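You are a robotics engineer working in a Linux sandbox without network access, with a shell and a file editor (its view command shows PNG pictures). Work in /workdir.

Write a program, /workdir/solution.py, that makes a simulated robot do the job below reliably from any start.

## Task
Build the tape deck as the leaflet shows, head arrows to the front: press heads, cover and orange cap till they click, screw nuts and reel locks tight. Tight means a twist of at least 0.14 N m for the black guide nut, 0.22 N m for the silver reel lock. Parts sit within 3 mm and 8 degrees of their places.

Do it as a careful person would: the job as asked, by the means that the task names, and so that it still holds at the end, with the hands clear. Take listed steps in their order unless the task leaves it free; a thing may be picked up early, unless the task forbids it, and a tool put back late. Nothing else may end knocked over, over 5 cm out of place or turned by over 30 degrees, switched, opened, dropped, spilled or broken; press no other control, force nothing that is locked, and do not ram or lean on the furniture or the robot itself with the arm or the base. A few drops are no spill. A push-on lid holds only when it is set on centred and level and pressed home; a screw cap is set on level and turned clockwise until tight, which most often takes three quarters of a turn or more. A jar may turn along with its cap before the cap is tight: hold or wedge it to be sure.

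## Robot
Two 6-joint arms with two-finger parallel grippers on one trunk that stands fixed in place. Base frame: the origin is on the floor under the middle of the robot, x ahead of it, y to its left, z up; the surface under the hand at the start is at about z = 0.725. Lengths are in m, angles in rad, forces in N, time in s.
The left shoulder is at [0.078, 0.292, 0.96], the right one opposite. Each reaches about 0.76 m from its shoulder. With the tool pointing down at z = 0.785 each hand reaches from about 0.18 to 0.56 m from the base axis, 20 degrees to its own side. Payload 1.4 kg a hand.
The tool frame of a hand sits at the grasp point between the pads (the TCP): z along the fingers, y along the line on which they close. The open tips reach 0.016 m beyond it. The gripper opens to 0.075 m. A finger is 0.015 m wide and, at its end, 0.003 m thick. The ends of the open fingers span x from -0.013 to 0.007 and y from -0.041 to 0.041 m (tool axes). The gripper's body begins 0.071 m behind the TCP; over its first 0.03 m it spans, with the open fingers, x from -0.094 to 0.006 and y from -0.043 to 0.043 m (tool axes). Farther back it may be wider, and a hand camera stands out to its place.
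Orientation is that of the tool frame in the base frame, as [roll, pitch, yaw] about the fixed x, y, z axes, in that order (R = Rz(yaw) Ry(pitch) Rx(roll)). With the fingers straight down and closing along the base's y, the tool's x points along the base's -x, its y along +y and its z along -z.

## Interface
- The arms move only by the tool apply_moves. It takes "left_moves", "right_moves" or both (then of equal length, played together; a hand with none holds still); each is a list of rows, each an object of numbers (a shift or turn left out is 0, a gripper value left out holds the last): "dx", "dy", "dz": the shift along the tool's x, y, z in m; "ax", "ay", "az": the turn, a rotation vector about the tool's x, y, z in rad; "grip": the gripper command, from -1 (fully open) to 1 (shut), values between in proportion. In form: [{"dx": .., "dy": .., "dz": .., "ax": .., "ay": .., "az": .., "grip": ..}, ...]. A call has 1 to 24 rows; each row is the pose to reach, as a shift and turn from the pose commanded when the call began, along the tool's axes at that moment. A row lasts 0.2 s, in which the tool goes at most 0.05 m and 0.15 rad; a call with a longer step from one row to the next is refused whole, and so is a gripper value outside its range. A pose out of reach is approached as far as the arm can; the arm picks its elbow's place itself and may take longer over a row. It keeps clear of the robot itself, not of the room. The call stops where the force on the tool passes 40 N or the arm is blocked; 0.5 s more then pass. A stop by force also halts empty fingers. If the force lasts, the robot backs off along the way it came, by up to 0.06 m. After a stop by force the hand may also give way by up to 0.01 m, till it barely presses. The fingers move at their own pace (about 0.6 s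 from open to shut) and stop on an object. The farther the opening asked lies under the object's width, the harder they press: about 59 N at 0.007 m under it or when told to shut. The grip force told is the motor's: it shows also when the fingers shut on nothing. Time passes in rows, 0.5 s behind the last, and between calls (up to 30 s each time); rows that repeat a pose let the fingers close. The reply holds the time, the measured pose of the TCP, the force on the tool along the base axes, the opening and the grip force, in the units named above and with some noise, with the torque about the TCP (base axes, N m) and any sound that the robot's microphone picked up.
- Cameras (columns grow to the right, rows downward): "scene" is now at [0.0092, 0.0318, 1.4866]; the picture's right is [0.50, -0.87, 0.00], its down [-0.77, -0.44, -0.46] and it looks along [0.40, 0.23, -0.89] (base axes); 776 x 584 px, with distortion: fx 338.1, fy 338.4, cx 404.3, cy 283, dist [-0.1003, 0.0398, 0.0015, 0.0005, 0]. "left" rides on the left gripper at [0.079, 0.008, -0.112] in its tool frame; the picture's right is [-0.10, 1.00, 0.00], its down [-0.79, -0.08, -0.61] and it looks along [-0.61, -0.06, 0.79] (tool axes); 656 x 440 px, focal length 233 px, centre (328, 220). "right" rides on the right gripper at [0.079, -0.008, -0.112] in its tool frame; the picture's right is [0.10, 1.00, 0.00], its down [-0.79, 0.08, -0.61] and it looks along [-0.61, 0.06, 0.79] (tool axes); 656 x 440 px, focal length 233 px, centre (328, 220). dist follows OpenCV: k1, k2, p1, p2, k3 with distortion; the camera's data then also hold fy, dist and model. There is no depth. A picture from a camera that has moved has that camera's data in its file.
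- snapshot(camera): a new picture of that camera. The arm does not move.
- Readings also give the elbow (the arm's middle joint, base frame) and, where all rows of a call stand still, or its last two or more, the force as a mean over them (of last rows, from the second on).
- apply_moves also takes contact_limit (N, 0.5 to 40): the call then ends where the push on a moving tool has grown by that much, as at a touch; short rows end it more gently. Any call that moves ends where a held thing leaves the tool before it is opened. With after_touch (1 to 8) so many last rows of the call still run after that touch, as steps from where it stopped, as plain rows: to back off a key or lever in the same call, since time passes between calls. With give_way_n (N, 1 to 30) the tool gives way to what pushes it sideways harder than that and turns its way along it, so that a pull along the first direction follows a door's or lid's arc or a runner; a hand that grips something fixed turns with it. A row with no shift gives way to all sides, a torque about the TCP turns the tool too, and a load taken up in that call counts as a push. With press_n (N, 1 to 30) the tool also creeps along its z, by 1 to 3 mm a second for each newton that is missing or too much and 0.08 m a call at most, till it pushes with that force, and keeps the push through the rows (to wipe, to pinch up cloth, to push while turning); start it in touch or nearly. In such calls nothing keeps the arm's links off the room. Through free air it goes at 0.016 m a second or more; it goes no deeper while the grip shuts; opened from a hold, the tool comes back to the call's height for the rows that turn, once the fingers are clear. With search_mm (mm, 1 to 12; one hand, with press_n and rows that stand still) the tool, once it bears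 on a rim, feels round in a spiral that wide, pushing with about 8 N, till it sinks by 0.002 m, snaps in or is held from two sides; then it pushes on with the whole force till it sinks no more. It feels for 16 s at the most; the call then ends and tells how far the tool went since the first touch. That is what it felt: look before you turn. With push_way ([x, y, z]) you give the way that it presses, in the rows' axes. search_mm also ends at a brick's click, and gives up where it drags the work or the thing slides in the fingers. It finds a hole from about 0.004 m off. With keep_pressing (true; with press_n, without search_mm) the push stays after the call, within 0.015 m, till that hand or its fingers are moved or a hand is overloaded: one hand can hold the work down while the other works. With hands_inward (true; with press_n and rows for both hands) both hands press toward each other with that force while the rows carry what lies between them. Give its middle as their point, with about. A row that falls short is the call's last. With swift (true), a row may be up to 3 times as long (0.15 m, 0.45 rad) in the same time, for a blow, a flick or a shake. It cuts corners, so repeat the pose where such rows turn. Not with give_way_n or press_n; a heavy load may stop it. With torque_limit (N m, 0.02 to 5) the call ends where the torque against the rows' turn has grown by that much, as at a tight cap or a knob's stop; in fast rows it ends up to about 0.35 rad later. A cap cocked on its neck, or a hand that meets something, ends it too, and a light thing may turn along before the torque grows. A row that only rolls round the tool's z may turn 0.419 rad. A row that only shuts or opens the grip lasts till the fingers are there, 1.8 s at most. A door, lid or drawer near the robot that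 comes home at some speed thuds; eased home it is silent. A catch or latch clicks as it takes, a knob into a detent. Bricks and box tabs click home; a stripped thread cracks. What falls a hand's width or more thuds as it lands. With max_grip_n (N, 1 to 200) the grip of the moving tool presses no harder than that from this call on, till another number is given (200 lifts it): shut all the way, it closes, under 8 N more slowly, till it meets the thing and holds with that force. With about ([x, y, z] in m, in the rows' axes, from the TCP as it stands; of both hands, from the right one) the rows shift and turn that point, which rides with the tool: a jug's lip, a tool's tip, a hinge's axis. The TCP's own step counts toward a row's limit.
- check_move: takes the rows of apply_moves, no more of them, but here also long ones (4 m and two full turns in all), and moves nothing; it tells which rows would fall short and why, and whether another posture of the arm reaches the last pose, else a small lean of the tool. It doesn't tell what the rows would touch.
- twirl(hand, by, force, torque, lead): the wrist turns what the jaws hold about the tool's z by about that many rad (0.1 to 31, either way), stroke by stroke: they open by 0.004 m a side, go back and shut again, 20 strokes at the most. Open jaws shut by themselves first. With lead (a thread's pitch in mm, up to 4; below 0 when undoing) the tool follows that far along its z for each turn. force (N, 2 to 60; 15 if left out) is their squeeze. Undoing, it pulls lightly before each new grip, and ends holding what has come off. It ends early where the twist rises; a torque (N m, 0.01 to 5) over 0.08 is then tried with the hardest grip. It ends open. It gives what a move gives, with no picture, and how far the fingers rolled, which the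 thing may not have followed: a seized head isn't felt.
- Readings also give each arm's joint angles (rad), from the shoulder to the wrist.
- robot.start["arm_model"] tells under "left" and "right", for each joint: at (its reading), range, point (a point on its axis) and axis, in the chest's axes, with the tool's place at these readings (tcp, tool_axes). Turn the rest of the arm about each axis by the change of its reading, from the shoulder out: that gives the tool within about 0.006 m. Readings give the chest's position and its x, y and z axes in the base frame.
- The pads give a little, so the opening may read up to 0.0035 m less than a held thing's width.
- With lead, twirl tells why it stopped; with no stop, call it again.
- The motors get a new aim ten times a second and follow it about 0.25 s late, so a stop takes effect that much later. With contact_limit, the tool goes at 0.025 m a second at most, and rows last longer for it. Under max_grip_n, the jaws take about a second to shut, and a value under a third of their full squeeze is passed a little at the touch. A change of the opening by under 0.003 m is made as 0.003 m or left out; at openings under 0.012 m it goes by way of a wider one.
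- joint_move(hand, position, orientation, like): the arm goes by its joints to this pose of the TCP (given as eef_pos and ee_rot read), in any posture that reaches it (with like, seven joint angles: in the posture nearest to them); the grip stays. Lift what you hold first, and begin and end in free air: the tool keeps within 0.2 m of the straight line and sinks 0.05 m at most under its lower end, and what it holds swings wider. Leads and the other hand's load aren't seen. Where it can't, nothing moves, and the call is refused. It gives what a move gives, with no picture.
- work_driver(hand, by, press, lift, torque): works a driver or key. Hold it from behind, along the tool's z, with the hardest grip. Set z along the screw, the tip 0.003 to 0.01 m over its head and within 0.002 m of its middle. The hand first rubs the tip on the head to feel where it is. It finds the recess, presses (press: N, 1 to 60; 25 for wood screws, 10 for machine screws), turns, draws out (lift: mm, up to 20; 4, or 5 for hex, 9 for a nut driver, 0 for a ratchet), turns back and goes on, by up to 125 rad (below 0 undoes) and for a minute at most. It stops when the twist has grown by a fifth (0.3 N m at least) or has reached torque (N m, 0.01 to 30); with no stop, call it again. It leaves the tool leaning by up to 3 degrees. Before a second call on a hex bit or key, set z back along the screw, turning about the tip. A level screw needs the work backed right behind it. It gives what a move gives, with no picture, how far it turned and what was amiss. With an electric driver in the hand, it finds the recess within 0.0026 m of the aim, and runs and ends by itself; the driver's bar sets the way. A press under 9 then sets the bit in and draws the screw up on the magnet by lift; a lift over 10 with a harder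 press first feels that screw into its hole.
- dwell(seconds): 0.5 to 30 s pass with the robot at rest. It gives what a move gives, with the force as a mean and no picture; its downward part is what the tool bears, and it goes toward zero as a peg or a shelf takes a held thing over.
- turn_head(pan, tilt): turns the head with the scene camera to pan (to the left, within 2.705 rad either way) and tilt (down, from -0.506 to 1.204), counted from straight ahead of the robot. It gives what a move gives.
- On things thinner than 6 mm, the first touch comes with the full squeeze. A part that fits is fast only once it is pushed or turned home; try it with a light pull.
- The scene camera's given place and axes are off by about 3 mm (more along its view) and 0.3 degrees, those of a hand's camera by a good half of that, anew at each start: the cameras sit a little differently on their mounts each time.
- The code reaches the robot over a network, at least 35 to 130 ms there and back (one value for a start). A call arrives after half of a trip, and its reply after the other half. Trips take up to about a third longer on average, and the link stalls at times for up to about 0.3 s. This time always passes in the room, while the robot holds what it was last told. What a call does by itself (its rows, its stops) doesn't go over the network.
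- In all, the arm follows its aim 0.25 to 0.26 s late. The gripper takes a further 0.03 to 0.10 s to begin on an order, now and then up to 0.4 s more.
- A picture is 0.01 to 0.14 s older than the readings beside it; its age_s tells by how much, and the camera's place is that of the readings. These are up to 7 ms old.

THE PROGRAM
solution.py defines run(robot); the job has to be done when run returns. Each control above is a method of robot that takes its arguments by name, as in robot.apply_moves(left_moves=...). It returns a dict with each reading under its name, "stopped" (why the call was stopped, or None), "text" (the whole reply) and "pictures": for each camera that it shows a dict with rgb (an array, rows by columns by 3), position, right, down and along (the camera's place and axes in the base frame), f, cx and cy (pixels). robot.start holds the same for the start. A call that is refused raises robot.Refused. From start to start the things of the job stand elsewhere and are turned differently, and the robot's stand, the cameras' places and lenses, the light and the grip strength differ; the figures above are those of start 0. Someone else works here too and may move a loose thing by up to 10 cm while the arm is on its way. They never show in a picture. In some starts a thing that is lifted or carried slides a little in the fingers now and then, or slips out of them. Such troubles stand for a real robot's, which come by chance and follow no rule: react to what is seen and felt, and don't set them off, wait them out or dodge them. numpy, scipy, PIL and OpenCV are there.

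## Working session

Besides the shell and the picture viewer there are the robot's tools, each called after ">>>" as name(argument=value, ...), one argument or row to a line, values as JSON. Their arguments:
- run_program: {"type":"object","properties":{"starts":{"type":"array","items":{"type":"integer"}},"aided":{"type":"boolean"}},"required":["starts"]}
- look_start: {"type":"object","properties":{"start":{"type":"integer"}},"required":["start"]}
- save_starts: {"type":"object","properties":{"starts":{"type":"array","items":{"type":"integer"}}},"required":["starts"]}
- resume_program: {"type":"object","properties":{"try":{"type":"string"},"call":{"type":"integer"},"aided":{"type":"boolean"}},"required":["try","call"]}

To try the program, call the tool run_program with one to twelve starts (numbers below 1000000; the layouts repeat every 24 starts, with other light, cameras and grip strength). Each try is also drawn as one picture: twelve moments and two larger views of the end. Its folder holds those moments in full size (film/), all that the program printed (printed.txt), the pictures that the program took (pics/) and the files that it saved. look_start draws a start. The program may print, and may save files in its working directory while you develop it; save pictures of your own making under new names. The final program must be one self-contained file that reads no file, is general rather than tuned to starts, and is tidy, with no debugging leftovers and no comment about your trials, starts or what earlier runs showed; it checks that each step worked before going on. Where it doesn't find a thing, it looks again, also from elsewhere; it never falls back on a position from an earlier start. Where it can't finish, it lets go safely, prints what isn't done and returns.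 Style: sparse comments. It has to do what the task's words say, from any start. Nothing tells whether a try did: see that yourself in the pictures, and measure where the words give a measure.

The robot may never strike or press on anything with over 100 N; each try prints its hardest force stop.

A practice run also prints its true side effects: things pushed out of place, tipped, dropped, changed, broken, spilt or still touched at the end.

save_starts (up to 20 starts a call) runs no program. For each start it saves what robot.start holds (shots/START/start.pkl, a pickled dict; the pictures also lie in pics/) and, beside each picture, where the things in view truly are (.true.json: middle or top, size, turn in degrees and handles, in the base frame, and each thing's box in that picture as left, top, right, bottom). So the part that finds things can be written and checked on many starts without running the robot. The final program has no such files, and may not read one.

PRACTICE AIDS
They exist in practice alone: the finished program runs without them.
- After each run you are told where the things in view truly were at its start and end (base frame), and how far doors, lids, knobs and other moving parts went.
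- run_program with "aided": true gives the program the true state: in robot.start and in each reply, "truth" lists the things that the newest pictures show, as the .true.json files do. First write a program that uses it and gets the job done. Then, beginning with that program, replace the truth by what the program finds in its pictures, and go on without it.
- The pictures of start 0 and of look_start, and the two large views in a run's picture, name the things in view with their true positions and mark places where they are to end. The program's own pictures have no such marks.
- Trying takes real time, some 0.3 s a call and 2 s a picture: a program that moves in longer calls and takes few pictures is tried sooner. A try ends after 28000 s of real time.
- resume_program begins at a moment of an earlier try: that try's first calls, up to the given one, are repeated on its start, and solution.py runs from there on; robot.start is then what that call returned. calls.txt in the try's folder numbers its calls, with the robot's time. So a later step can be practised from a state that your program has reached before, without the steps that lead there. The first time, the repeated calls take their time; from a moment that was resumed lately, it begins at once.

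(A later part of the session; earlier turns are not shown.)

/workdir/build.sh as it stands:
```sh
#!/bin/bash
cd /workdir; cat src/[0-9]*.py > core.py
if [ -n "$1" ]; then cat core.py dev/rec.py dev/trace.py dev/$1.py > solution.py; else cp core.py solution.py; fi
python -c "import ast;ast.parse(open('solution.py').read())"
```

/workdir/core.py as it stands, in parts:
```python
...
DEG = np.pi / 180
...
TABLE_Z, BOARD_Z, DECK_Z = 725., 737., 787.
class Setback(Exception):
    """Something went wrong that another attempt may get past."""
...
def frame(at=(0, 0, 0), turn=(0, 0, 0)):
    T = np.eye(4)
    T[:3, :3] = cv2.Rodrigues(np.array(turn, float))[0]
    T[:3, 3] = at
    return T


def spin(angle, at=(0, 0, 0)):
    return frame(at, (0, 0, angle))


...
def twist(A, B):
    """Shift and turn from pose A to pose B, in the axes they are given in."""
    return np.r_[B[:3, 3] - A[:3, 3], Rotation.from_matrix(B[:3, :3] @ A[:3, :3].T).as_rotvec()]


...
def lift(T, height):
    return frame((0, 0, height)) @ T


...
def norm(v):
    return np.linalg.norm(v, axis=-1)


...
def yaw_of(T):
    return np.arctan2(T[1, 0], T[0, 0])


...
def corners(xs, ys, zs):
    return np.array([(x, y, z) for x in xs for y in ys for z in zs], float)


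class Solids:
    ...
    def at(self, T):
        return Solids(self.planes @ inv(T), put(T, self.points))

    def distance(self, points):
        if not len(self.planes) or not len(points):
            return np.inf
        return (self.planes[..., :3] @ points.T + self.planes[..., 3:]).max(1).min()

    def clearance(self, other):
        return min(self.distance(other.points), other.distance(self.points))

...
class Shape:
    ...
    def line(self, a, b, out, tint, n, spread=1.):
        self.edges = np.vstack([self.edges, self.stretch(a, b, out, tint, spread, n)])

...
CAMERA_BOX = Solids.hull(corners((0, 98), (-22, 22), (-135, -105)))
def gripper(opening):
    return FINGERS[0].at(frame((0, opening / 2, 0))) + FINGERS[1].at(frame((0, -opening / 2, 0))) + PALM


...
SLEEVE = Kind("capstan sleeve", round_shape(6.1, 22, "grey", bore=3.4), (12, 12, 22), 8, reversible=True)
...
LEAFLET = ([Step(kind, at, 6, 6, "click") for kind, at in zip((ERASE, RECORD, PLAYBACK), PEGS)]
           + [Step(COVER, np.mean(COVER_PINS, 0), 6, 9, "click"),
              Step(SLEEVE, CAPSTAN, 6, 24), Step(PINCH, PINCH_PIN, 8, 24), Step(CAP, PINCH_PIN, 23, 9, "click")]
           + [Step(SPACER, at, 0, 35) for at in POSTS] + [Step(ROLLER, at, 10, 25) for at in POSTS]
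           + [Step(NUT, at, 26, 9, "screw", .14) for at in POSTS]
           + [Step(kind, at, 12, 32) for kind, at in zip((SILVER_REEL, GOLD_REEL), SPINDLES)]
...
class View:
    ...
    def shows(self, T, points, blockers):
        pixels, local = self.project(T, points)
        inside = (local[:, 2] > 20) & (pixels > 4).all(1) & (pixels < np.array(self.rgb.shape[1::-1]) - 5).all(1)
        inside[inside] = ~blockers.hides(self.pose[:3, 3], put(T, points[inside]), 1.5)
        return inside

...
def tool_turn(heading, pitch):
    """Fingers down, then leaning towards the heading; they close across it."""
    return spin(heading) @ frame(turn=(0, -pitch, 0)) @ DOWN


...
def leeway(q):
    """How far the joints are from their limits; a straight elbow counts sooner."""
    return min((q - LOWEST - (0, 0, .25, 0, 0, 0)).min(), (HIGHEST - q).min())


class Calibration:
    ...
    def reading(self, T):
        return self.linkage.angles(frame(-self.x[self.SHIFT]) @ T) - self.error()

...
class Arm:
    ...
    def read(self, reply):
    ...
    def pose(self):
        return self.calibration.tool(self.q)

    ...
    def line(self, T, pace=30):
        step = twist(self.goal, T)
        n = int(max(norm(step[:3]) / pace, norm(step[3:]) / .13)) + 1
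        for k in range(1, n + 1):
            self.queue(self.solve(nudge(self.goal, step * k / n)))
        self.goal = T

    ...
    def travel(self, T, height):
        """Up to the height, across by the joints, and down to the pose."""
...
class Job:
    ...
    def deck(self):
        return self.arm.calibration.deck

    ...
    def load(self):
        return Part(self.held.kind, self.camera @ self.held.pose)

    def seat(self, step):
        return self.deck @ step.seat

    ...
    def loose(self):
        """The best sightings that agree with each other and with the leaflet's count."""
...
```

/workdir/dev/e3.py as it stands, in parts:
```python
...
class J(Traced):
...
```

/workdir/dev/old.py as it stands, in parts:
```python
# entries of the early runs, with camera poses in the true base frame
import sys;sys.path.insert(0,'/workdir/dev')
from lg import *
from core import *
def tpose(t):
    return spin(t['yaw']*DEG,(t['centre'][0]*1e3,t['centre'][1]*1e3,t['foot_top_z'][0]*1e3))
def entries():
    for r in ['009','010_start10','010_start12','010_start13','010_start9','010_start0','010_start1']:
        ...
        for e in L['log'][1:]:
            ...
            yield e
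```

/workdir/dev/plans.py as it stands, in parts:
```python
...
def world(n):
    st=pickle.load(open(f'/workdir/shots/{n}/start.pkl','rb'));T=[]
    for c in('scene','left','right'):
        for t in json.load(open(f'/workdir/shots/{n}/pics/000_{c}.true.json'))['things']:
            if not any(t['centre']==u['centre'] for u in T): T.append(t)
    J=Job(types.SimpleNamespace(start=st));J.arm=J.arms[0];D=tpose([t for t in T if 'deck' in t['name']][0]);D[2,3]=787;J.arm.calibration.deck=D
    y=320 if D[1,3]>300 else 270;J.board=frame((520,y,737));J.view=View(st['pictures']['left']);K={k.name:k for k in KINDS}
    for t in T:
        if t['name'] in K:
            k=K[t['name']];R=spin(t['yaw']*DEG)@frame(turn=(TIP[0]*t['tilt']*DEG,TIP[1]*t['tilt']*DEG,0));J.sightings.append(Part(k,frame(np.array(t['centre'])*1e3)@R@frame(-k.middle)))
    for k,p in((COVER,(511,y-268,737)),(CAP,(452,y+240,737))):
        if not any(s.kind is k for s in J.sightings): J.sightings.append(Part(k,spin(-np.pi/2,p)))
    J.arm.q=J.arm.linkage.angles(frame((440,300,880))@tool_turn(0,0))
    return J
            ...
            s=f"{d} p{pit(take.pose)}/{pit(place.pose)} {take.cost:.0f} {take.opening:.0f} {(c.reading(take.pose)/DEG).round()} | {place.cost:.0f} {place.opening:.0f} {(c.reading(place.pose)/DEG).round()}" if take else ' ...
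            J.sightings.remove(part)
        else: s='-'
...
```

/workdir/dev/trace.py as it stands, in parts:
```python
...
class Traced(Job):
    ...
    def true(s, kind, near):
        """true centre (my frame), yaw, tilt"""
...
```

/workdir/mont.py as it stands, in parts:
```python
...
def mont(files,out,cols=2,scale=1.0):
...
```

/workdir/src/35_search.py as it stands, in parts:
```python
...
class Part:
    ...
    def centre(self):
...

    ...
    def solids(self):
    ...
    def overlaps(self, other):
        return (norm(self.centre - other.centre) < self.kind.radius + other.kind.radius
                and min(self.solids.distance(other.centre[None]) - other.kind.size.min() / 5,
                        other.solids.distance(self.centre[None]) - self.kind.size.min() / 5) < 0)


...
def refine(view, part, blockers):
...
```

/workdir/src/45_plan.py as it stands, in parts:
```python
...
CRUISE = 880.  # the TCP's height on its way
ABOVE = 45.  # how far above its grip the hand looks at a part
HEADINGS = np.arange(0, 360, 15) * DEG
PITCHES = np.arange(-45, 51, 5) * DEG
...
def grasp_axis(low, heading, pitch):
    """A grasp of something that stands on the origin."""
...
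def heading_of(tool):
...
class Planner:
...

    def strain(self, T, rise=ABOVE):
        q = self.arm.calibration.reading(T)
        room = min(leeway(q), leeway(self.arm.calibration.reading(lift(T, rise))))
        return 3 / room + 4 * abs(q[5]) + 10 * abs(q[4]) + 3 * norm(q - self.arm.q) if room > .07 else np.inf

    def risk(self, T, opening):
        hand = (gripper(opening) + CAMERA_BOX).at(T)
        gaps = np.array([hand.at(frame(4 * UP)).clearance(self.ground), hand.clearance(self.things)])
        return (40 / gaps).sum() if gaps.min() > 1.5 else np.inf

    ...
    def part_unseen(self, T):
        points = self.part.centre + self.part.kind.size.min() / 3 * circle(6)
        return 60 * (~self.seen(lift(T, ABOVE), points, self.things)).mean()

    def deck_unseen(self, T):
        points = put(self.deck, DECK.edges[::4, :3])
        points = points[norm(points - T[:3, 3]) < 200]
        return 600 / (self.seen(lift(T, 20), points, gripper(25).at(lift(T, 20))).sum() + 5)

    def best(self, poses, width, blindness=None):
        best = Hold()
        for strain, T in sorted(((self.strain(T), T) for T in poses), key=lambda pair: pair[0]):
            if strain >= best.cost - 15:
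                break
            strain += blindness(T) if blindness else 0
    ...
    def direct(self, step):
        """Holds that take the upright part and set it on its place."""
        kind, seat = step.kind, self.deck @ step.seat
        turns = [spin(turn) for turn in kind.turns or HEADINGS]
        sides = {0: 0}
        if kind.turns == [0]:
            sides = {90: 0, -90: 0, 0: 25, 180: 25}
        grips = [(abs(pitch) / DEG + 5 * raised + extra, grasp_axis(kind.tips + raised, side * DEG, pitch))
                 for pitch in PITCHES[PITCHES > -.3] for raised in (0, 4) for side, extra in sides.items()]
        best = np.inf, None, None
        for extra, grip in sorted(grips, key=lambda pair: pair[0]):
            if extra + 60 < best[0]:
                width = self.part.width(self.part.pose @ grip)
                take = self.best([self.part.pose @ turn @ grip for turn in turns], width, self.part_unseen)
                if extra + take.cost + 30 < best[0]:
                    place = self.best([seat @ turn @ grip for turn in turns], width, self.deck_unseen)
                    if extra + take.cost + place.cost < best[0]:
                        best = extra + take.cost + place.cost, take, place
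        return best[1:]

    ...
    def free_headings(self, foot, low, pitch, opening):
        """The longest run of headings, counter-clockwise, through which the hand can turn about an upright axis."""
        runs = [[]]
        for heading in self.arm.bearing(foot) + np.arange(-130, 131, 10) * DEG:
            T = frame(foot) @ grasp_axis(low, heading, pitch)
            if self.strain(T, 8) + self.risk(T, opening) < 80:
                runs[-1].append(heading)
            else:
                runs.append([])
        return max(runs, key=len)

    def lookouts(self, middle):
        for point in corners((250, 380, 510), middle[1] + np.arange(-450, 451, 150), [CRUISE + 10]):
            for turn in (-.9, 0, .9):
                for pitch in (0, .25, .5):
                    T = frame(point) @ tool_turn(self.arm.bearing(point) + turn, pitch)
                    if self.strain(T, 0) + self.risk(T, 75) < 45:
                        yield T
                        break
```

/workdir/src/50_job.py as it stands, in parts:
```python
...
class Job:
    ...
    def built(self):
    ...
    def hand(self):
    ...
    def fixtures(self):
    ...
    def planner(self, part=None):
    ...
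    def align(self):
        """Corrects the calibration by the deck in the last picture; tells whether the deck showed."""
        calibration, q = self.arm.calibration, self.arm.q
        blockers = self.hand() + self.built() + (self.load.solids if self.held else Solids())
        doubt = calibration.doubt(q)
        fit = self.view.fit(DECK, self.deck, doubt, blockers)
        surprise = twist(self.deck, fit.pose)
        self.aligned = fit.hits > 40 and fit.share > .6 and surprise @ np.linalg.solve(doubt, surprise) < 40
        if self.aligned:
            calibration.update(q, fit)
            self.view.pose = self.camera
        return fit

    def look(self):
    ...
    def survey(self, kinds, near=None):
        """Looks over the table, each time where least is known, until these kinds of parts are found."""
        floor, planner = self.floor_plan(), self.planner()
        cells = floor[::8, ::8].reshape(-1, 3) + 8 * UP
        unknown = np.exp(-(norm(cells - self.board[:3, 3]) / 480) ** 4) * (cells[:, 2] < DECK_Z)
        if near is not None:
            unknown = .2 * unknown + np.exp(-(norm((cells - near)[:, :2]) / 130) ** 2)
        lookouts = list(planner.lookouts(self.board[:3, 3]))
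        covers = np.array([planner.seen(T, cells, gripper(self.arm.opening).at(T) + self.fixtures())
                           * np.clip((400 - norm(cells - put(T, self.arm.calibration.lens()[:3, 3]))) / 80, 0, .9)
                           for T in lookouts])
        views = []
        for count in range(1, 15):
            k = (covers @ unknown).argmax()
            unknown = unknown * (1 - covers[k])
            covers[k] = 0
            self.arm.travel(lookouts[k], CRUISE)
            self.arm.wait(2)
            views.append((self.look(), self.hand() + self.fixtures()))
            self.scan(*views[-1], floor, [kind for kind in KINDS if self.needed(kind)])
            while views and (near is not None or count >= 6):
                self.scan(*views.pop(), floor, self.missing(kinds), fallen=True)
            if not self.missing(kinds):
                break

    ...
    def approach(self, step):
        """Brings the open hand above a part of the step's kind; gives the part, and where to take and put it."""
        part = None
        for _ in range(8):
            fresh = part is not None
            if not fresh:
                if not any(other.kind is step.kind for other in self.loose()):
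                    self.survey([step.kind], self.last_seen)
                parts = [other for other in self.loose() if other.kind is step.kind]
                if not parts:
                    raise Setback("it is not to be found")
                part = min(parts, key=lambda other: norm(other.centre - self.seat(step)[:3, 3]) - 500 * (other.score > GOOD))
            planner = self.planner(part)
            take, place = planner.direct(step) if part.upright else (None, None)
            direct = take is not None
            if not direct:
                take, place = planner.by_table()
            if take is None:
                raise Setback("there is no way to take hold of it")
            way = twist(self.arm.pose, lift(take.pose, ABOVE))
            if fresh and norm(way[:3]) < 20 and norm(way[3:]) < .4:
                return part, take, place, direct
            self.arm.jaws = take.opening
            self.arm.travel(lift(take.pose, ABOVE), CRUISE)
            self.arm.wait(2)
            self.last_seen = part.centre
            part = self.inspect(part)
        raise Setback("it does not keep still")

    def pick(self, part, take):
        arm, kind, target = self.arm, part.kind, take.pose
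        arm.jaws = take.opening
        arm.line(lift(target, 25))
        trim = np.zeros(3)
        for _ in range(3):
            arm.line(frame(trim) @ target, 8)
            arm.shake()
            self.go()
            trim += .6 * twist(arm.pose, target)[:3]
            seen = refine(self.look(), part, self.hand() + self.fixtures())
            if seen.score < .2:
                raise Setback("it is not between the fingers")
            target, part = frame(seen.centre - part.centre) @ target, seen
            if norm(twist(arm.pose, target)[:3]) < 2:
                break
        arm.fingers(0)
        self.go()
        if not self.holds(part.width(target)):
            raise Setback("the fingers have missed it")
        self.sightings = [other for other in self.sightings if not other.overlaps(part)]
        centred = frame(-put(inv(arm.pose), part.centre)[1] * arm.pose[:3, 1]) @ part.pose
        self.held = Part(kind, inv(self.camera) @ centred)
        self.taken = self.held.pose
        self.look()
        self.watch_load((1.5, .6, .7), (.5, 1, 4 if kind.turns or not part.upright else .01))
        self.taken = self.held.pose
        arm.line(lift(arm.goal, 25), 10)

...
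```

View /workdir/v/a.png

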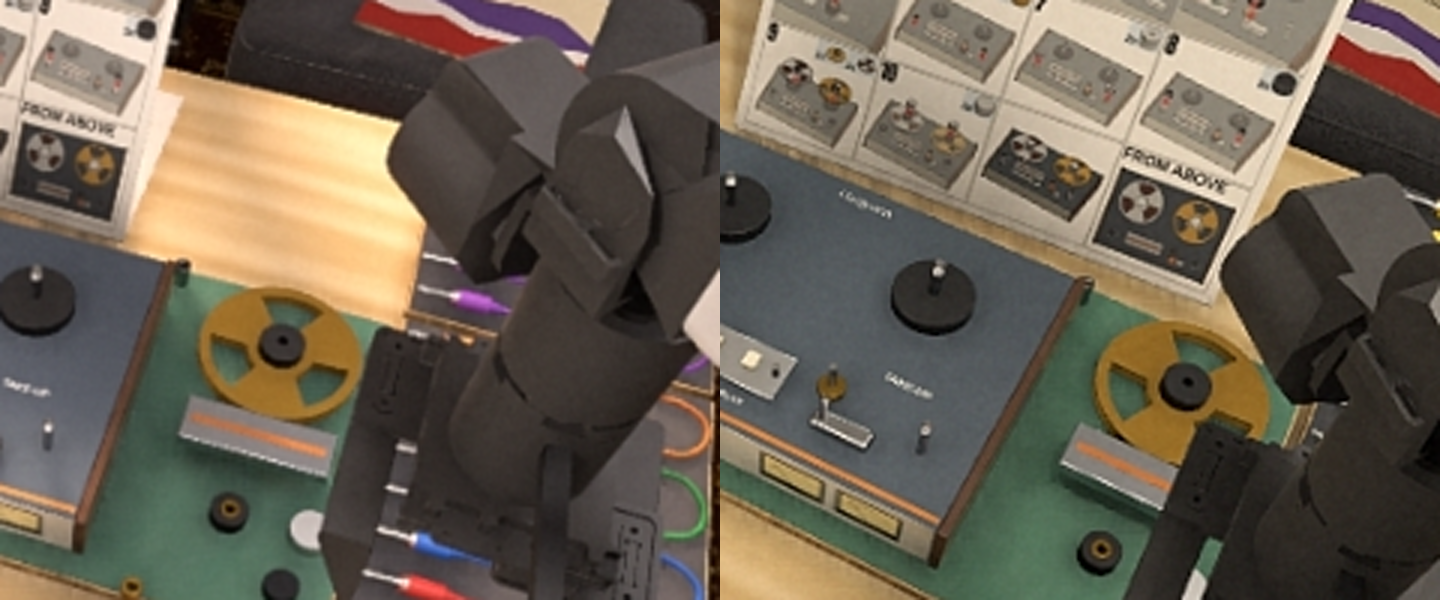

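```bash
cd /workdir && python - <<'E'
s=open('src/35_search.py').read()
s=s.replace('''        return (norm(self.centre - other.centre) < self.kind.radius + other.kind.radius
                and min(self.solids.distance(other.centre[None]) - other.kind.size.min() / 5,
                        other.solids.distance(self.centre[None]) - self.kind.size.min() / 5) < 0)''','''        return (norm(self.centre - other.centre) < self.kind.radius + other.kind.radius
                and min(self.solids.distance(other.centre[None]) - other.kind.size.min() / 3,
                        other.solids.distance(self.centre[None]) - self.kind.size.min() / 3) < 0)''')
open('src/35_search.py','w').write(s)
s=open('src/45_plan.py').read()
s=s.replace('''        return 60 * (~self.seen(lift(T, ABOVE), points, self.things)).mean()
''','''        return 60 * (~self.seen(lift(T, ABOVE), points, self.things)).mean()

    def vantage(self, T):
        """From where to look at the part before taking it with the tool at T."""
        if self.part_unseen(T) > 15:
            poses = [frame(self.part.centre) @ tool_turn(heading, pitch) for heading in HEADINGS for pitch in PITCHES]
            costs = [self.strain(A) for A in poses]
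            costs = [cost + 5 * self.part_unseen(A) + self.risk(lift(A, ABOVE), 25) + 20 * norm(twist(T, A)[3:])
                     if cost < np.inf else cost for cost, A in zip(costs, poses)]
            T = poses[np.argmin(costs)]
        return lift(T, ABOVE)
''')
s=s.replace('''        grips = [(abs(pitch) / DEG + 5 * raised + extra, grasp_axis(kind.tips + raised, side * DEG, pitch))
                 for pitch in PITCHES[PITCHES > -.3] for raised in (0, 4) for side, extra in sides.items()]
''','''        shifts = {(0, 0, 0): 0, (0, 0, 4): 20, (3.5, 0, 7): 80}
        grips = [(abs(pitch) / DEG + sides[side] + shifts[shift], spin(side * DEG) @ frame(shift) @ grasp_axis(kind.tips, 0, pitch))
                 for pitch in PITCHES[PITCHES > -.3] for shift in shifts for side in sides
                 if kind.tips + shift[2] < kind.size[2] - 3]
''')
s=s.replace('''        for point in corners((250, 380, 510), middle[1] + np.arange(-450, 451, 150), [CRUISE + 10]):
            for turn in (-.9, 0, .9):
                for pitch in (0, .25, .5):
''','''        for point in corners((250, 360, 470, 580), middle[1] + np.arange(-450, 451, 75), [CRUISE]):
            for turn in (-1.2, -.6, 0, .6, 1.2):
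                for pitch in (0, .25, .5, .7):
''')
open('src/45_plan.py','w').write(s)
s=open('src/50_job.py').read()
s=s.replace('''            way = twist(self.arm.pose, lift(take.pose, ABOVE))
''','''            vantage = planner.vantage(take.pose)
            way = twist(self.arm.pose, vantage)
''').replace("self.arm.travel(lift(take.pose, ABOVE), CRUISE)","self.arm.travel(vantage, CRUISE)")
s=s.replace('''        arm.line(lift(target, 25))
        trim''','''        arm.line(lift(target, ABOVE))
        trim''')
s=s.replace('''            seen = refine(self.look(), part, self.hand() + self.fixtures())
            if seen.score < .2:
                raise Setback("it is not between the fingers")
            target, part = frame(seen.centre - part.centre) @ target, seen
''','''            if self.look().shows(np.eye(4), part.centre[None], self.fixtures()).all():
                seen = refine(self.view, part, self.hand() + self.fixtures())
                if seen.score < .2:
                    raise Setback("it is not between the fingers")
                target, part = frame(seen.centre - part.centre) @ target, seen
''')
s=s.replace('''        blockers = self.hand() + self.built()
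        slips''','''        blockers = self.hand() + self.fixtures()
        slips''')
s=s.replace("(norm(cells - self.board[:3, 3]) / 480) ** 4) * (cells[:, 2] < DECK_Z)","(norm(cells - self.board[:3, 3]) / 480) ** 4) * (cells[:, 2] < DECK_Z) * (1 + (cells[:, 2] > BOARD_Z))")
open('src/50_job.py','w').write(s)
s=open('dev/plans.py').read()
s=s.replace("            J.sightings.remove(part)","            if take and pl.part_unseen(take.pose)>15: V=pl.vantage(take.pose);s+=f' VANT h{heading_of(V)/DEG:.0f} p{pit(V)} {pl.part_unseen(lift(V,-ABOVE))} risk {pl.risk(take.pose,take.opening):.0f}'\n            J.sightings.remove(part)")
open('dev/plans.py','w').write(s)
E
./build.sh e3; python dev/plans.py $(seq 0 2 23) > /tmp/o0 & python dev/plans.py $(seq 1 2 23) > /tmp/o1; wait; cat /tmp/o0 /tmp/o1 | awk '/layout/{l=$0} /NONE|False|VANT|runs \[0, 0, 0, 0, 0/{print l, $0}' | cut -c1-210
```

```text
layout 2 219 1.2    guide roller False p-25/50 49 44 [ 28.  66. -25. -18.  10. -22.] | 39 44 [  22.   28.   59. -111.   45.   58.] 1.5
layout 6 217 0.6    guide roller False p40/-5 52 44 [ -48.   34.   38. -102.   28.   39.] | 22 44 [-39.  41.  18. -54.  -1.   9.] 1.7
layout 8 219 0.6    pstan sleeve True p35/35 113 30 [-19.  74. -51. -58.   1.   1.] | 29 30 [-15.  19.  35. -88.   8.  12.] VANT h30 p50 0.0 risk 11 0.4
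layout 22 217 0.6    ck guide nut True p30/30 21 43 [ 45.  40.  17. -87.   4.   7.] | 39 43 [ -5.  55. -30. -55.  -1.  -2.] runs [0, 0, 0, 0, 0, 7, 9, 11, 13, 13, 13] 0.4
layout 3 219 1.3    pstan sleeve NONE 3.0
layout 5 219 0.5    guide roller False p50/-40 35 44 [  50.   33.   52. -123.  -35.  -37.] | 29 44 [ 34.  53.  19. -36. -16.  21.] 1.6
layout 11 217 0.6    ck guide nut True p25/25 21 43 [ 45.  46.   4. -75.  -0.  -0.] | 43 43 [ -1.  58. -38. -45.   0.   1.] runs [0, 0, 0, 0, 0, 9, 11, 13, 13, 13, 15] 0.4
layout 15 219 0.5    guide roller False p50/-40 35 44 [ -57.   37.   39. -107.   41.   47.] | 29 44 [ 34.  53.  19. -36. -16.  21.] 1.6
layout 23 219 0.5    k erase head False p25/25 26 36 [ 21.  57. -18. -64.  -4.  -8.] | 27 36 [ -42.   23.   53. -100.    5.   11.] 1.2
layout 23 219 0.5    brass spacer NONE 4.9
layout 23 219 0.5    ck guide nut True p45/45 23 43 [  32.   37.   35. -117.   -2.   -2.] | 38 43 [  0.  58. -29. -74.  -3.  -3.] runs [0, 0, 0, 0, 0, 0, 0, 0, 3, 3, 3] 0.5
layout 23 219 0.5    er reel lock True p35/35 23 49 [-42.  64. -29. -70.  -2.  -3.] | 34 49 [-13.  55. -30. -59.   5.   7.] runs [0, 0, 0, 0, 0, 0, 5, 9, 11, 11, 13] 0.4
```

```bash
cd /workdir && python dev/plans.py 23 11 | cut -c1-200; cat > /tmp/e.py <<'E'
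import sys;sys.path.insert(0,'/workdir/dev')
from plans import *
for n in (23,22,11):
    J=world(n);print(n,J.deck[:3,3],yaw_of(J.deck)/DEG,[J.seat(LEAFLET[i])[:2,3].round() for i in (0,2,7,8,13,14)])
J=world(3);part=[p for p in J.loose() if p.kind is SLEEVE][0];pl=J.planner(part)
for h in (-35,-30,-25,-20,-15,-10,-5,0):
  for p in (33,35):
    T=frame(part.pose[:3,3])@spin(h*DEG)@frame((3.5,0,7))@grasp_axis(8,0,p*DEG);print(h,p,round(pl.strain(T),1),[round((gripper(o)+CAMERA_BOX).at(T).clearance(pl.things),1) for o in (19,24,30)])
E
python /tmp/e.py; python - <<'E'
import cv2,sys
sys.path.insert(0,'/workdir')
from mont import mont
ims=[cv2.imread(f'/workdir/shots/{n}/pics/000_scene.png')[20:360,220:640] for n in (23,22,11)]+[cv2.imread(f'/workdir/shots/23/pics/000_right.png')[::-1,::-1][:340,100:520]]
mont(ims,'/workdir/v/a.png',2,1.7)
E
```

```text
layout 23 219 1.1
   k erase head False p25/25 26 36 [ 21.  57. -18. -64.  -4.  -8.] | 27 36 [ -42.   23.   53. -100.    5.   11.] 1.7
    record head True p25/25 36 40 [ 23.  68. -42. -42.  20.  50.] | 28 40 [  0.  51. -21. -55.  -2.  -4.] 0.0
   layback head True p15/15 42 40 [ 15.  69. -45. -26.  15.  83.] | 29 40 [  0.  54. -28. -41.  -1.  -4.] 0.1
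   head cover True p25/25 31 56 [-30.  65. -38. -40. -21. -57.] | 26 56 [  0.  50. -22. -54.  -2.  -4.] 0.0
   pstan sleeve True p15/15 27 30 [-33.  67. -40. -42.   1.   3.] | 33 30 [ -1.  41.  -4. -51.   3.  12.] 0.1
   pinch roller True p25/25 25 46 [-37.  64. -31. -58.  -3.  -7.] | 37 46 [  6.  37.   5. -56. -20. -53.] 0.1
   e roller cap True p0/0 32 38 [ 23.  52.  -9. -43.  -0. -83.] | 42 38 [  7.  50. -23. -27.   0.  49.] 0.3
   brass spacer NONE 8.1
   brass spacer True p0/0 23 32 [ 18.  17.  60. -77.  -0.  -2.] | 37 32 [  1.  40.  -0. -40.  -0.  -5.] 0.8
   guide roller True p40/40 47 38 [ 36.  45.  15. -87.  31.  45.] | 54 44 [ -0.  64. -40. -64.  -3.  -3.] 1.2
   guide roller True p0/0 32 44 [-57.  66. -34. -33.  -0. -66.] | 33 44 [  1.  40.  -1. -39.  -0.  -5.] 0.1
   ck guide nut True p45/45 23 43 [  32.   37.   35. -117.   -2.   -2.] | 38 43 [  0.  58. -29. -74.  -3.  -3.] runs [0, 0, 0, 0, 0, 0, 0, 0, 3, 3, 3] 0.9
   ck guide nut True p20/20 31 43 [-46.  69. -43. -46.   0.   1.] | 30 43 [  2.  21.  24. -65.  -2.  -6.] runs [25, 23, 23, 23, 23, 21, 21, 21, 19, 19, 19] 0.7
    silver reel True p35/35 29 54 [ 18.  72. -45. -61.  -2.  -2.] | 33 54 [-11.  56. -28. -62.  -5.  -7.] 0.1
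   ty gold reel True p50/50 40 54 [-30.  80. -53. -76.   0.   0.] | 31 54 [ -13.   18.   46. -114.   -4.   -4.] 0.1
   er reel lock True p35/35 23 49 [-42.  64. -29. -70.  -2.  -3.] | 34 49 [-13.  55. -30. -59.   5.   7.] runs [0, 0, 0, 0, 0, 0, 5, 9, 11, 11, 13] 0.7
   er reel lock True p0/0 33 49 [ 34.  67. -39. -29.   0.  86.] | 37 49 [-15.  50. -25. -25.  -0.  -4.] runs [23, 23, 23, 23, 23, 21, 21, 21, 19, 19, 19] 0.7
layout 11 217 1.1
   k erase head True p-5/-5 44 40 [  26.   70.  -44.  -27.    5. -104.] | 31 40 [ -1.  44.  -8. -31.  -0.   1.] 0.1
    record head True p30/30 35 36 [ 41.  69. -42. -45. -25. -52.] | 69 25 [ -8.  38.   1. -35.  30.  99.] 0.1
   layback head True p10/10 26 36 [ 27.  66. -40. -36.  -3. -19.] | 57 25 [  1.  41.  -7. -35.  10.  89.] 0.1
   head cover True p10/10 42 56 [-30.  69. -45. -28.  -9. -60.] | 24 56 [ -1.  35.   3. -49.   0.   1.] 0.0
   pstan sleeve True p10/10 22 30 [-26.  49.  -5. -54.   2.  11.] | 37 24 [  1.  56. -32. -34.  -0.  -1.] 0.1
   pinch roller True p10/10 19 46 [-21.  47.   0. -57.   0.   2.] | 40 46 [ -3.  59. -37. -31.  -4. -26.] 0.1
   e roller cap True p10/10 21 38 [ 33.  57. -19. -48.  -1.  -3.] | 44 38 [ -3.  58. -39. -28.  -4. -26.] 0.1
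   brass spacer True p0/0 20 32 [-39.  32.  34. -65.  -0.  -6.] | 39 32 [ -9.  22.  30. -52.  -0. -66.] 0.4
   brass spacer True p25/25 33 26 [ 44.  26.  45. -93. -11. -25.] | 43 32 [ -1.  59. -35. -50.   0.   1.] 0.5
   guide roller True p5/5 26 44 [-25.  36.  26. -67.   1.  16.] | 31 44 [ -1.  22.  28. -54.   0.   1.] 0.1
   guide roller True p25/25 23 44 [ 56.  40.  20. -85.  -2.  -5.] | 39 44 [ -1.  59. -36. -49.   0.   1.] 0.1
   ck guide nut True p0/0 27 43 [-39.  63. -29. -33.   0.  24.] | 31 43 [ -1.  24.  20. -44.   0.   1.] runs [25, 23, 23, 23, 21, 21, 21, 19, 19, 19, 17] 0.3
   ck guide nut True p25/25 21 43 [ 45.  46.   4. -75.  -0.  -0.] | 43 43 [ -1.  58. -38. -45.   0.   1.] runs [0, 0, 0, 0, 0, 9, 11, 13, 13, 13, 15] 0.4
    silver reel True p35/35 25 54 [ 28.  69. -39. -64.   1.   2.] | 29 54 [ 18.  11.  45. -91.  -2.  -2.] 0.1
   ty gold reel True p30/30 25 54 [-24.  69. -42. -57.  -3.  -5.] | 30 54 [ 12.  44.  -9. -65.   2.   3.] 0.0
   er reel lock True p0/0 39 49 [ 46.  68. -40. -28.   0. 104.] | 30 49 [ 17.  36.  -0. -35.  -0.  -2.] runs [25, 23, 23, 23, 21, 21, 21, 21, 19, 19, 17] 0.3
   er reel lock True p20/20 19 49 [-38.  53. -11. -62.   3.   7.] | 36 49 [ 12.  53. -32. -42.   1.   3.] runs [1, 0, 0, 11, 15, 15, 15, 15, 15, 15, 7] 0.4
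23 [558. 231. 787.] 176.0 [array([623., 297.]), array([563., 301.]), array([693., 294.]), array([433., 312.]), array([638., 180.]), array([472., 192.])]
22 [508. 336. 787.] -7.0 [array([440., 274.]), array([499., 267.]), array([370., 280.]), array([628., 249.]), array([431., 391.]), array([596., 371.])]
11 [491. 364. 787.] 0.0 [array([431., 294.]), array([491., 294.]), array([361., 292.]), array([621., 292.]), array([408., 409.]), array([574., 409.])]
-35 33 inf [np.float64(-7.0), np.float64(-7.0), np.float64(-7.0)]
-35 35 inf [np.float64(-7.0), np.float64(-7.0), np.float64(-7.0)]
-30 33 inf [np.float64(0.6), np.float64(0.6), np.float64(0.6)]
-30 35 inf [np.float64(0.5), np.float64(0.5), np.float64(0.5)]
-25 33 inf [np.float64(2.3), np.float64(2.3), np.float64(2.3)]
-25 35 inf [np.float64(0.5), np.float64(0.5), np.float64(0.5)]
-20 33 inf [np.float64(3.3), np.float64(4.4), np.float64(4.4)]
-20 35 inf [np.float64(3.2), np.float64(5.1), np.float64(6.1)]
-15 33 inf [np.float64(5.4), np.float64(5.4), np.float64(5.7)]
-15 35 inf [np.float64(4.5), np.float64(4.5), np.float64(4.7)]
-10 33 inf [np.float64(5.4), np.float64(5.4), np.float64(5.4)]
-10 35 inf [np.float64(4.5), np.float64(4.5), np.float64(4.5)]
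-5 33 inf [np.float64(4.9), np.float64(4.9), np.float64(4.9)]
-5 35 inf [np.float64(3.6), np.float64(3.6), np.float64(3.6)]
0 33 inf [np.float64(3.8), np.float64(3.8), np.float64(3.8)]
0 35 inf [np.float64(2.5), np.float64(2.5), np.float64(2.5)]
```

View /workdir/v/a.png

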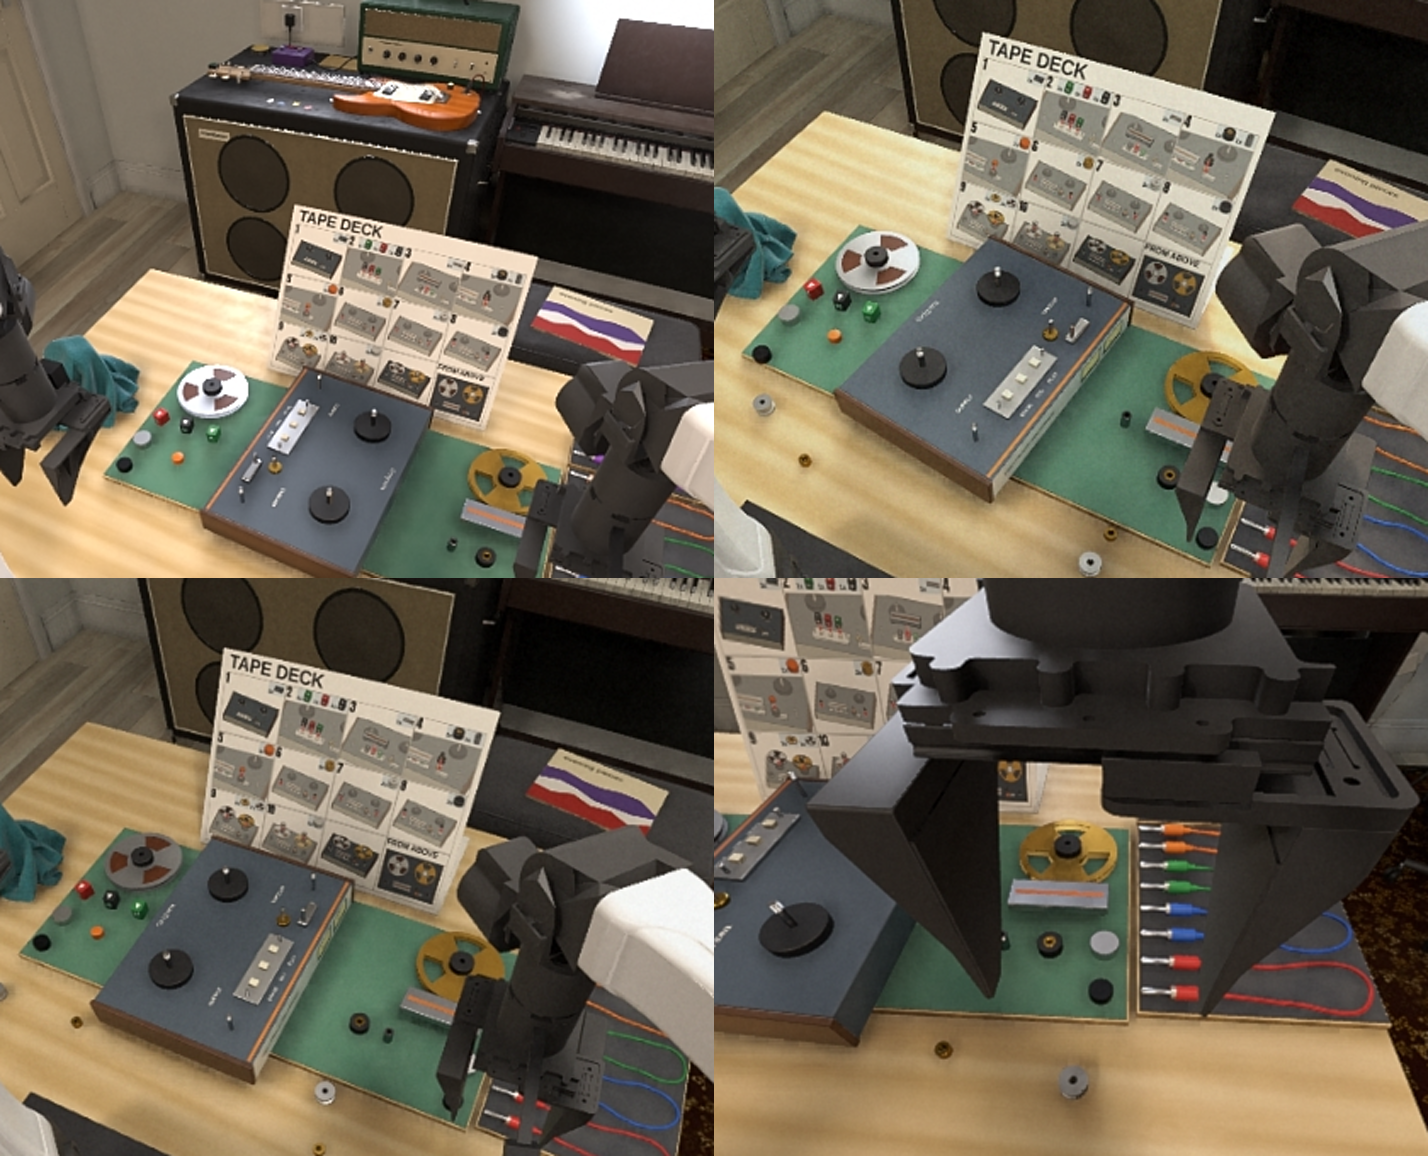

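```bash
cd /workdir && python - <<'E'
s=open('src/45_plan.py').read()
a=s.index('    def strain');b=s.index('    def risk')
s=s[:a]+'''    def strain(self, T, rise=30.):
        q, lifted = (self.arm.calibration.reading(lift(T, height)) for height in (0, rise))
        room = min(leeway(q), leeway(lifted) + .06)
        return 3 / room + 4 * abs(q[5]) + 10 * abs(q[4]) + 3 * norm(q - self.arm.q) if room > .06 else np.inf

'''+s[b:]
s=s.replace("costs = [self.strain(A) for A in poses]","costs = [self.strain(A, ABOVE) for A in poses]")
s=s.replace("if self.strain(T, 8) + self.risk","if self.strain(T, 0) + self.risk")
open('src/45_plan.py','w').write(s)
s=open('dev/plans.py').read()
s=s.replace("J.board=frame((520,y,737))","x=570 if n==23 else 520;J.board=frame((x,y,737))").replace("(511,y-268,737)","(x-9,y-268,737)").replace("(452,y+240,737)","(x-68,y+240,737)")
open('dev/plans.py','w').write(s)
E
./build.sh e3; python dev/plans.py 23 | cut -c1-200;python dev/plans.py 3 8 | grep sleeve; python - <<'E'
import json
for n in range(24):
    T=json.load(open(f'/workdir/shots/{n}/pics/000_scene.true.json'))['things'];print(n,[(t['name'][:6],t['centre'][:2]) for t in T if t['name'] in('bare tape deck','empty gold reel')],end=' | ')
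E
```

```text
layout 23 219 1.2
   k erase head True p30/30 71 40 [ 15.  75. -56. -21.  30.  86.] | 29 40 [  0.  54. -25. -59.  -2.  -3.] 0.1
    record head True p25/25 33 40 [ 23.  68. -42. -42.  20.  50.] | 27 40 [  0.  51. -21. -55.  -2.  -4.] 0.1
   layback head True p10/10 37 40 [ 17.  70. -47. -24.  10.  81.] | 33 40 [ -0.  61. -42. -29.  -1.  -4.] 0.1
   head cover True p40/40 52 56 [-24.  74. -52. -40. -36. -60.] | 25 56 [  1.  39.   4. -83.  -3.  -3.] 0.0
   pstan sleeve True p15/15 25 30 [-33.  67. -40. -42.   1.   3.] | 33 30 [ -1.  41.  -4. -51.   3.  12.] 0.2
   pinch roller True p25/25 24 46 [-37.  64. -31. -58.  -3.  -7.] | 37 46 [  6.  37.   5. -56. -20. -53.] 0.1
   e roller cap True p0/0 37 38 [ 20.  60. -25. -36.  -0. -95.] | 39 38 [  7.  50. -23. -27.   0.  49.] 0.4
   brass spacer True p40/40 27 32 [ -41.   34.   41. -114.    9.   11.] | 56 32 [ -0.  65. -39. -66.  -3.  -3.] 0.3
   brass spacer True p0/0 23 32 [ 18.  17.  60. -77.  -0.  -2.] | 36 32 [  1.  40.  -0. -40.  -0.  -5.] 0.7
   guide roller True p40/40 29 44 [ 50.  43.  22. -99. -22. -29.] | 36 44 [ -0.  64. -40. -64.  -3.  -3.] 0.3
   guide roller True p0/0 31 44 [-57.  66. -34. -33.  -0. -66.] | 32 44 [  1.  40.  -1. -39.  -0.  -5.] 0.0
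   ck guide nut True p40/40 22 43 [  32.   37.   30. -107.   -1.   -2.] | 39 43 [ -0.  63. -42. -61.  -3.  -3.] runs [0, 0, 0, 0, 0, 0, 0, 0, 5, 9, 9] 0.7
   ck guide nut True p20/20 29 43 [-46.  69. -43. -46.   0.   1.] | 29 43 [  2.  21.  24. -65.  -2.  -6.] runs [25, 23, 23, 23, 23, 21, 21, 21, 19, 19, 19] 0.6
    silver reel True p35/35 24 54 [ 18.  72. -45. -61.  -2.  -2.] | 32 54 [-11.  56. -28. -62.  -5.  -7.] 0.1
   ty gold reel True p50/50 36 54 [-30.  80. -53. -76.   0.   0.] | 30 54 [ -13.   18.   46. -114.   -4.   -4.] 0.1
   er reel lock True p30/30 25 49 [-42.  70. -42. -58.  -2.  -3.] | 40 49 [-12.  61. -45. -47.   4.   7.] runs [0, 0, 0, 0, 0, 0, 7, 9, 11, 11, 13] 0.7
   er reel lock True p0/0 31 49 [ 34.  67. -39. -29.   0.  86.] | 32 49 [-15.  50. -25. -25.  -0.  -4.] runs [23, 23, 23, 23, 23, 21, 21, 21, 19, 19, 19] 0.7
   pstan sleeve True p35/35 115 30 [-20.  77. -56. -55.   6.   9.] | 29 30 [-15.  19.  35. -88.   8.  12.] VANT h15 p50 0.0 risk 11 0.6
   pstan sleeve True p35/35 97 30 [-19.  74. -51. -58.   1.   1.] | 29 30 [-15.  19.  35. -88.   8.  12.] VANT h30 p50 0.0 risk 11 0.4
0 [('bare t', [0.51, 0.27]), ('empty ', [0.605, 0.002])] | 1 [('bare t', [0.51, 0.27]), ('empty ', [0.605, 0.002])] | 2 [('bare t', [0.51, 0.27]), ('empty ', [0.605, 0.002])] | 3 [('bare t', [0.51, 0.27]), ('empty ', [0.605, 0.002])] | 4 [('bare t', [0.51, 0.32]), ('empty ', [0.605, 0.052])] | 5 [('bare t', [0.51, 0.27]), ('empty ', [0.605, 0.002])] | 6 [('bare t', [0.51, 0.32]), ('empty ', [0.605, 0.052])] | 7 [('bare t', [0.51, 0.27]), ('empty ', [0.605, 0.002])] | 8 [('bare t', [0.51, 0.27]), ('empty ', [0.605, 0.002])] | 9 [('bare t', [0.51, 0.32]), ('empty ', [0.605, 0.052])] | 10 [('bare t', [0.51, 0.27]), ('empty ', [0.605, 0.002])] | 11 [('bare t', [0.491, 0.364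]), ('empty ', [0.605, 0.052])] | 12 [('bare t', [0.51, 0.27]), ('empty ', [0.605, 0.002])] | 13 [('bare t', [0.51, 0.27]), ('empty ', [0.605, 0.002])] | 14 [('bare t', [0.51, 0.27]), ('empty ', [0.605, 0.002])] | 15 [('bare t', [0.51, 0.27]), ('empty ', [0.605, 0.002])] | 16 [('bare t', [0.51, 0.27]), ('empty ', [0.605, 0.002])] | 17 [('bare t', [0.51, 0.27]), ('empty ', [0.605, 0.002])] | 18 [('bare t', [0.51, 0.37]), ('empty ', [0.605, 0.102])] | 19 [('bare t', [0.51, 0.27]), ('empty ', [0.605, 0.002])] | 20 [('bare t', [0.51, 0.27]), ('empty ', [0.605, 0.002])] | 21 [('bare t', [0.51, 0.27]), ('empty ', [0.605, 0.002])] | 22 [('bare t', [0.508, 0.336]), ('empty ', [0.605, 0.052])] | 23 [('bare t', [0.558, 0.231]), ('empty ', [0.655, -0.048])] | 
```

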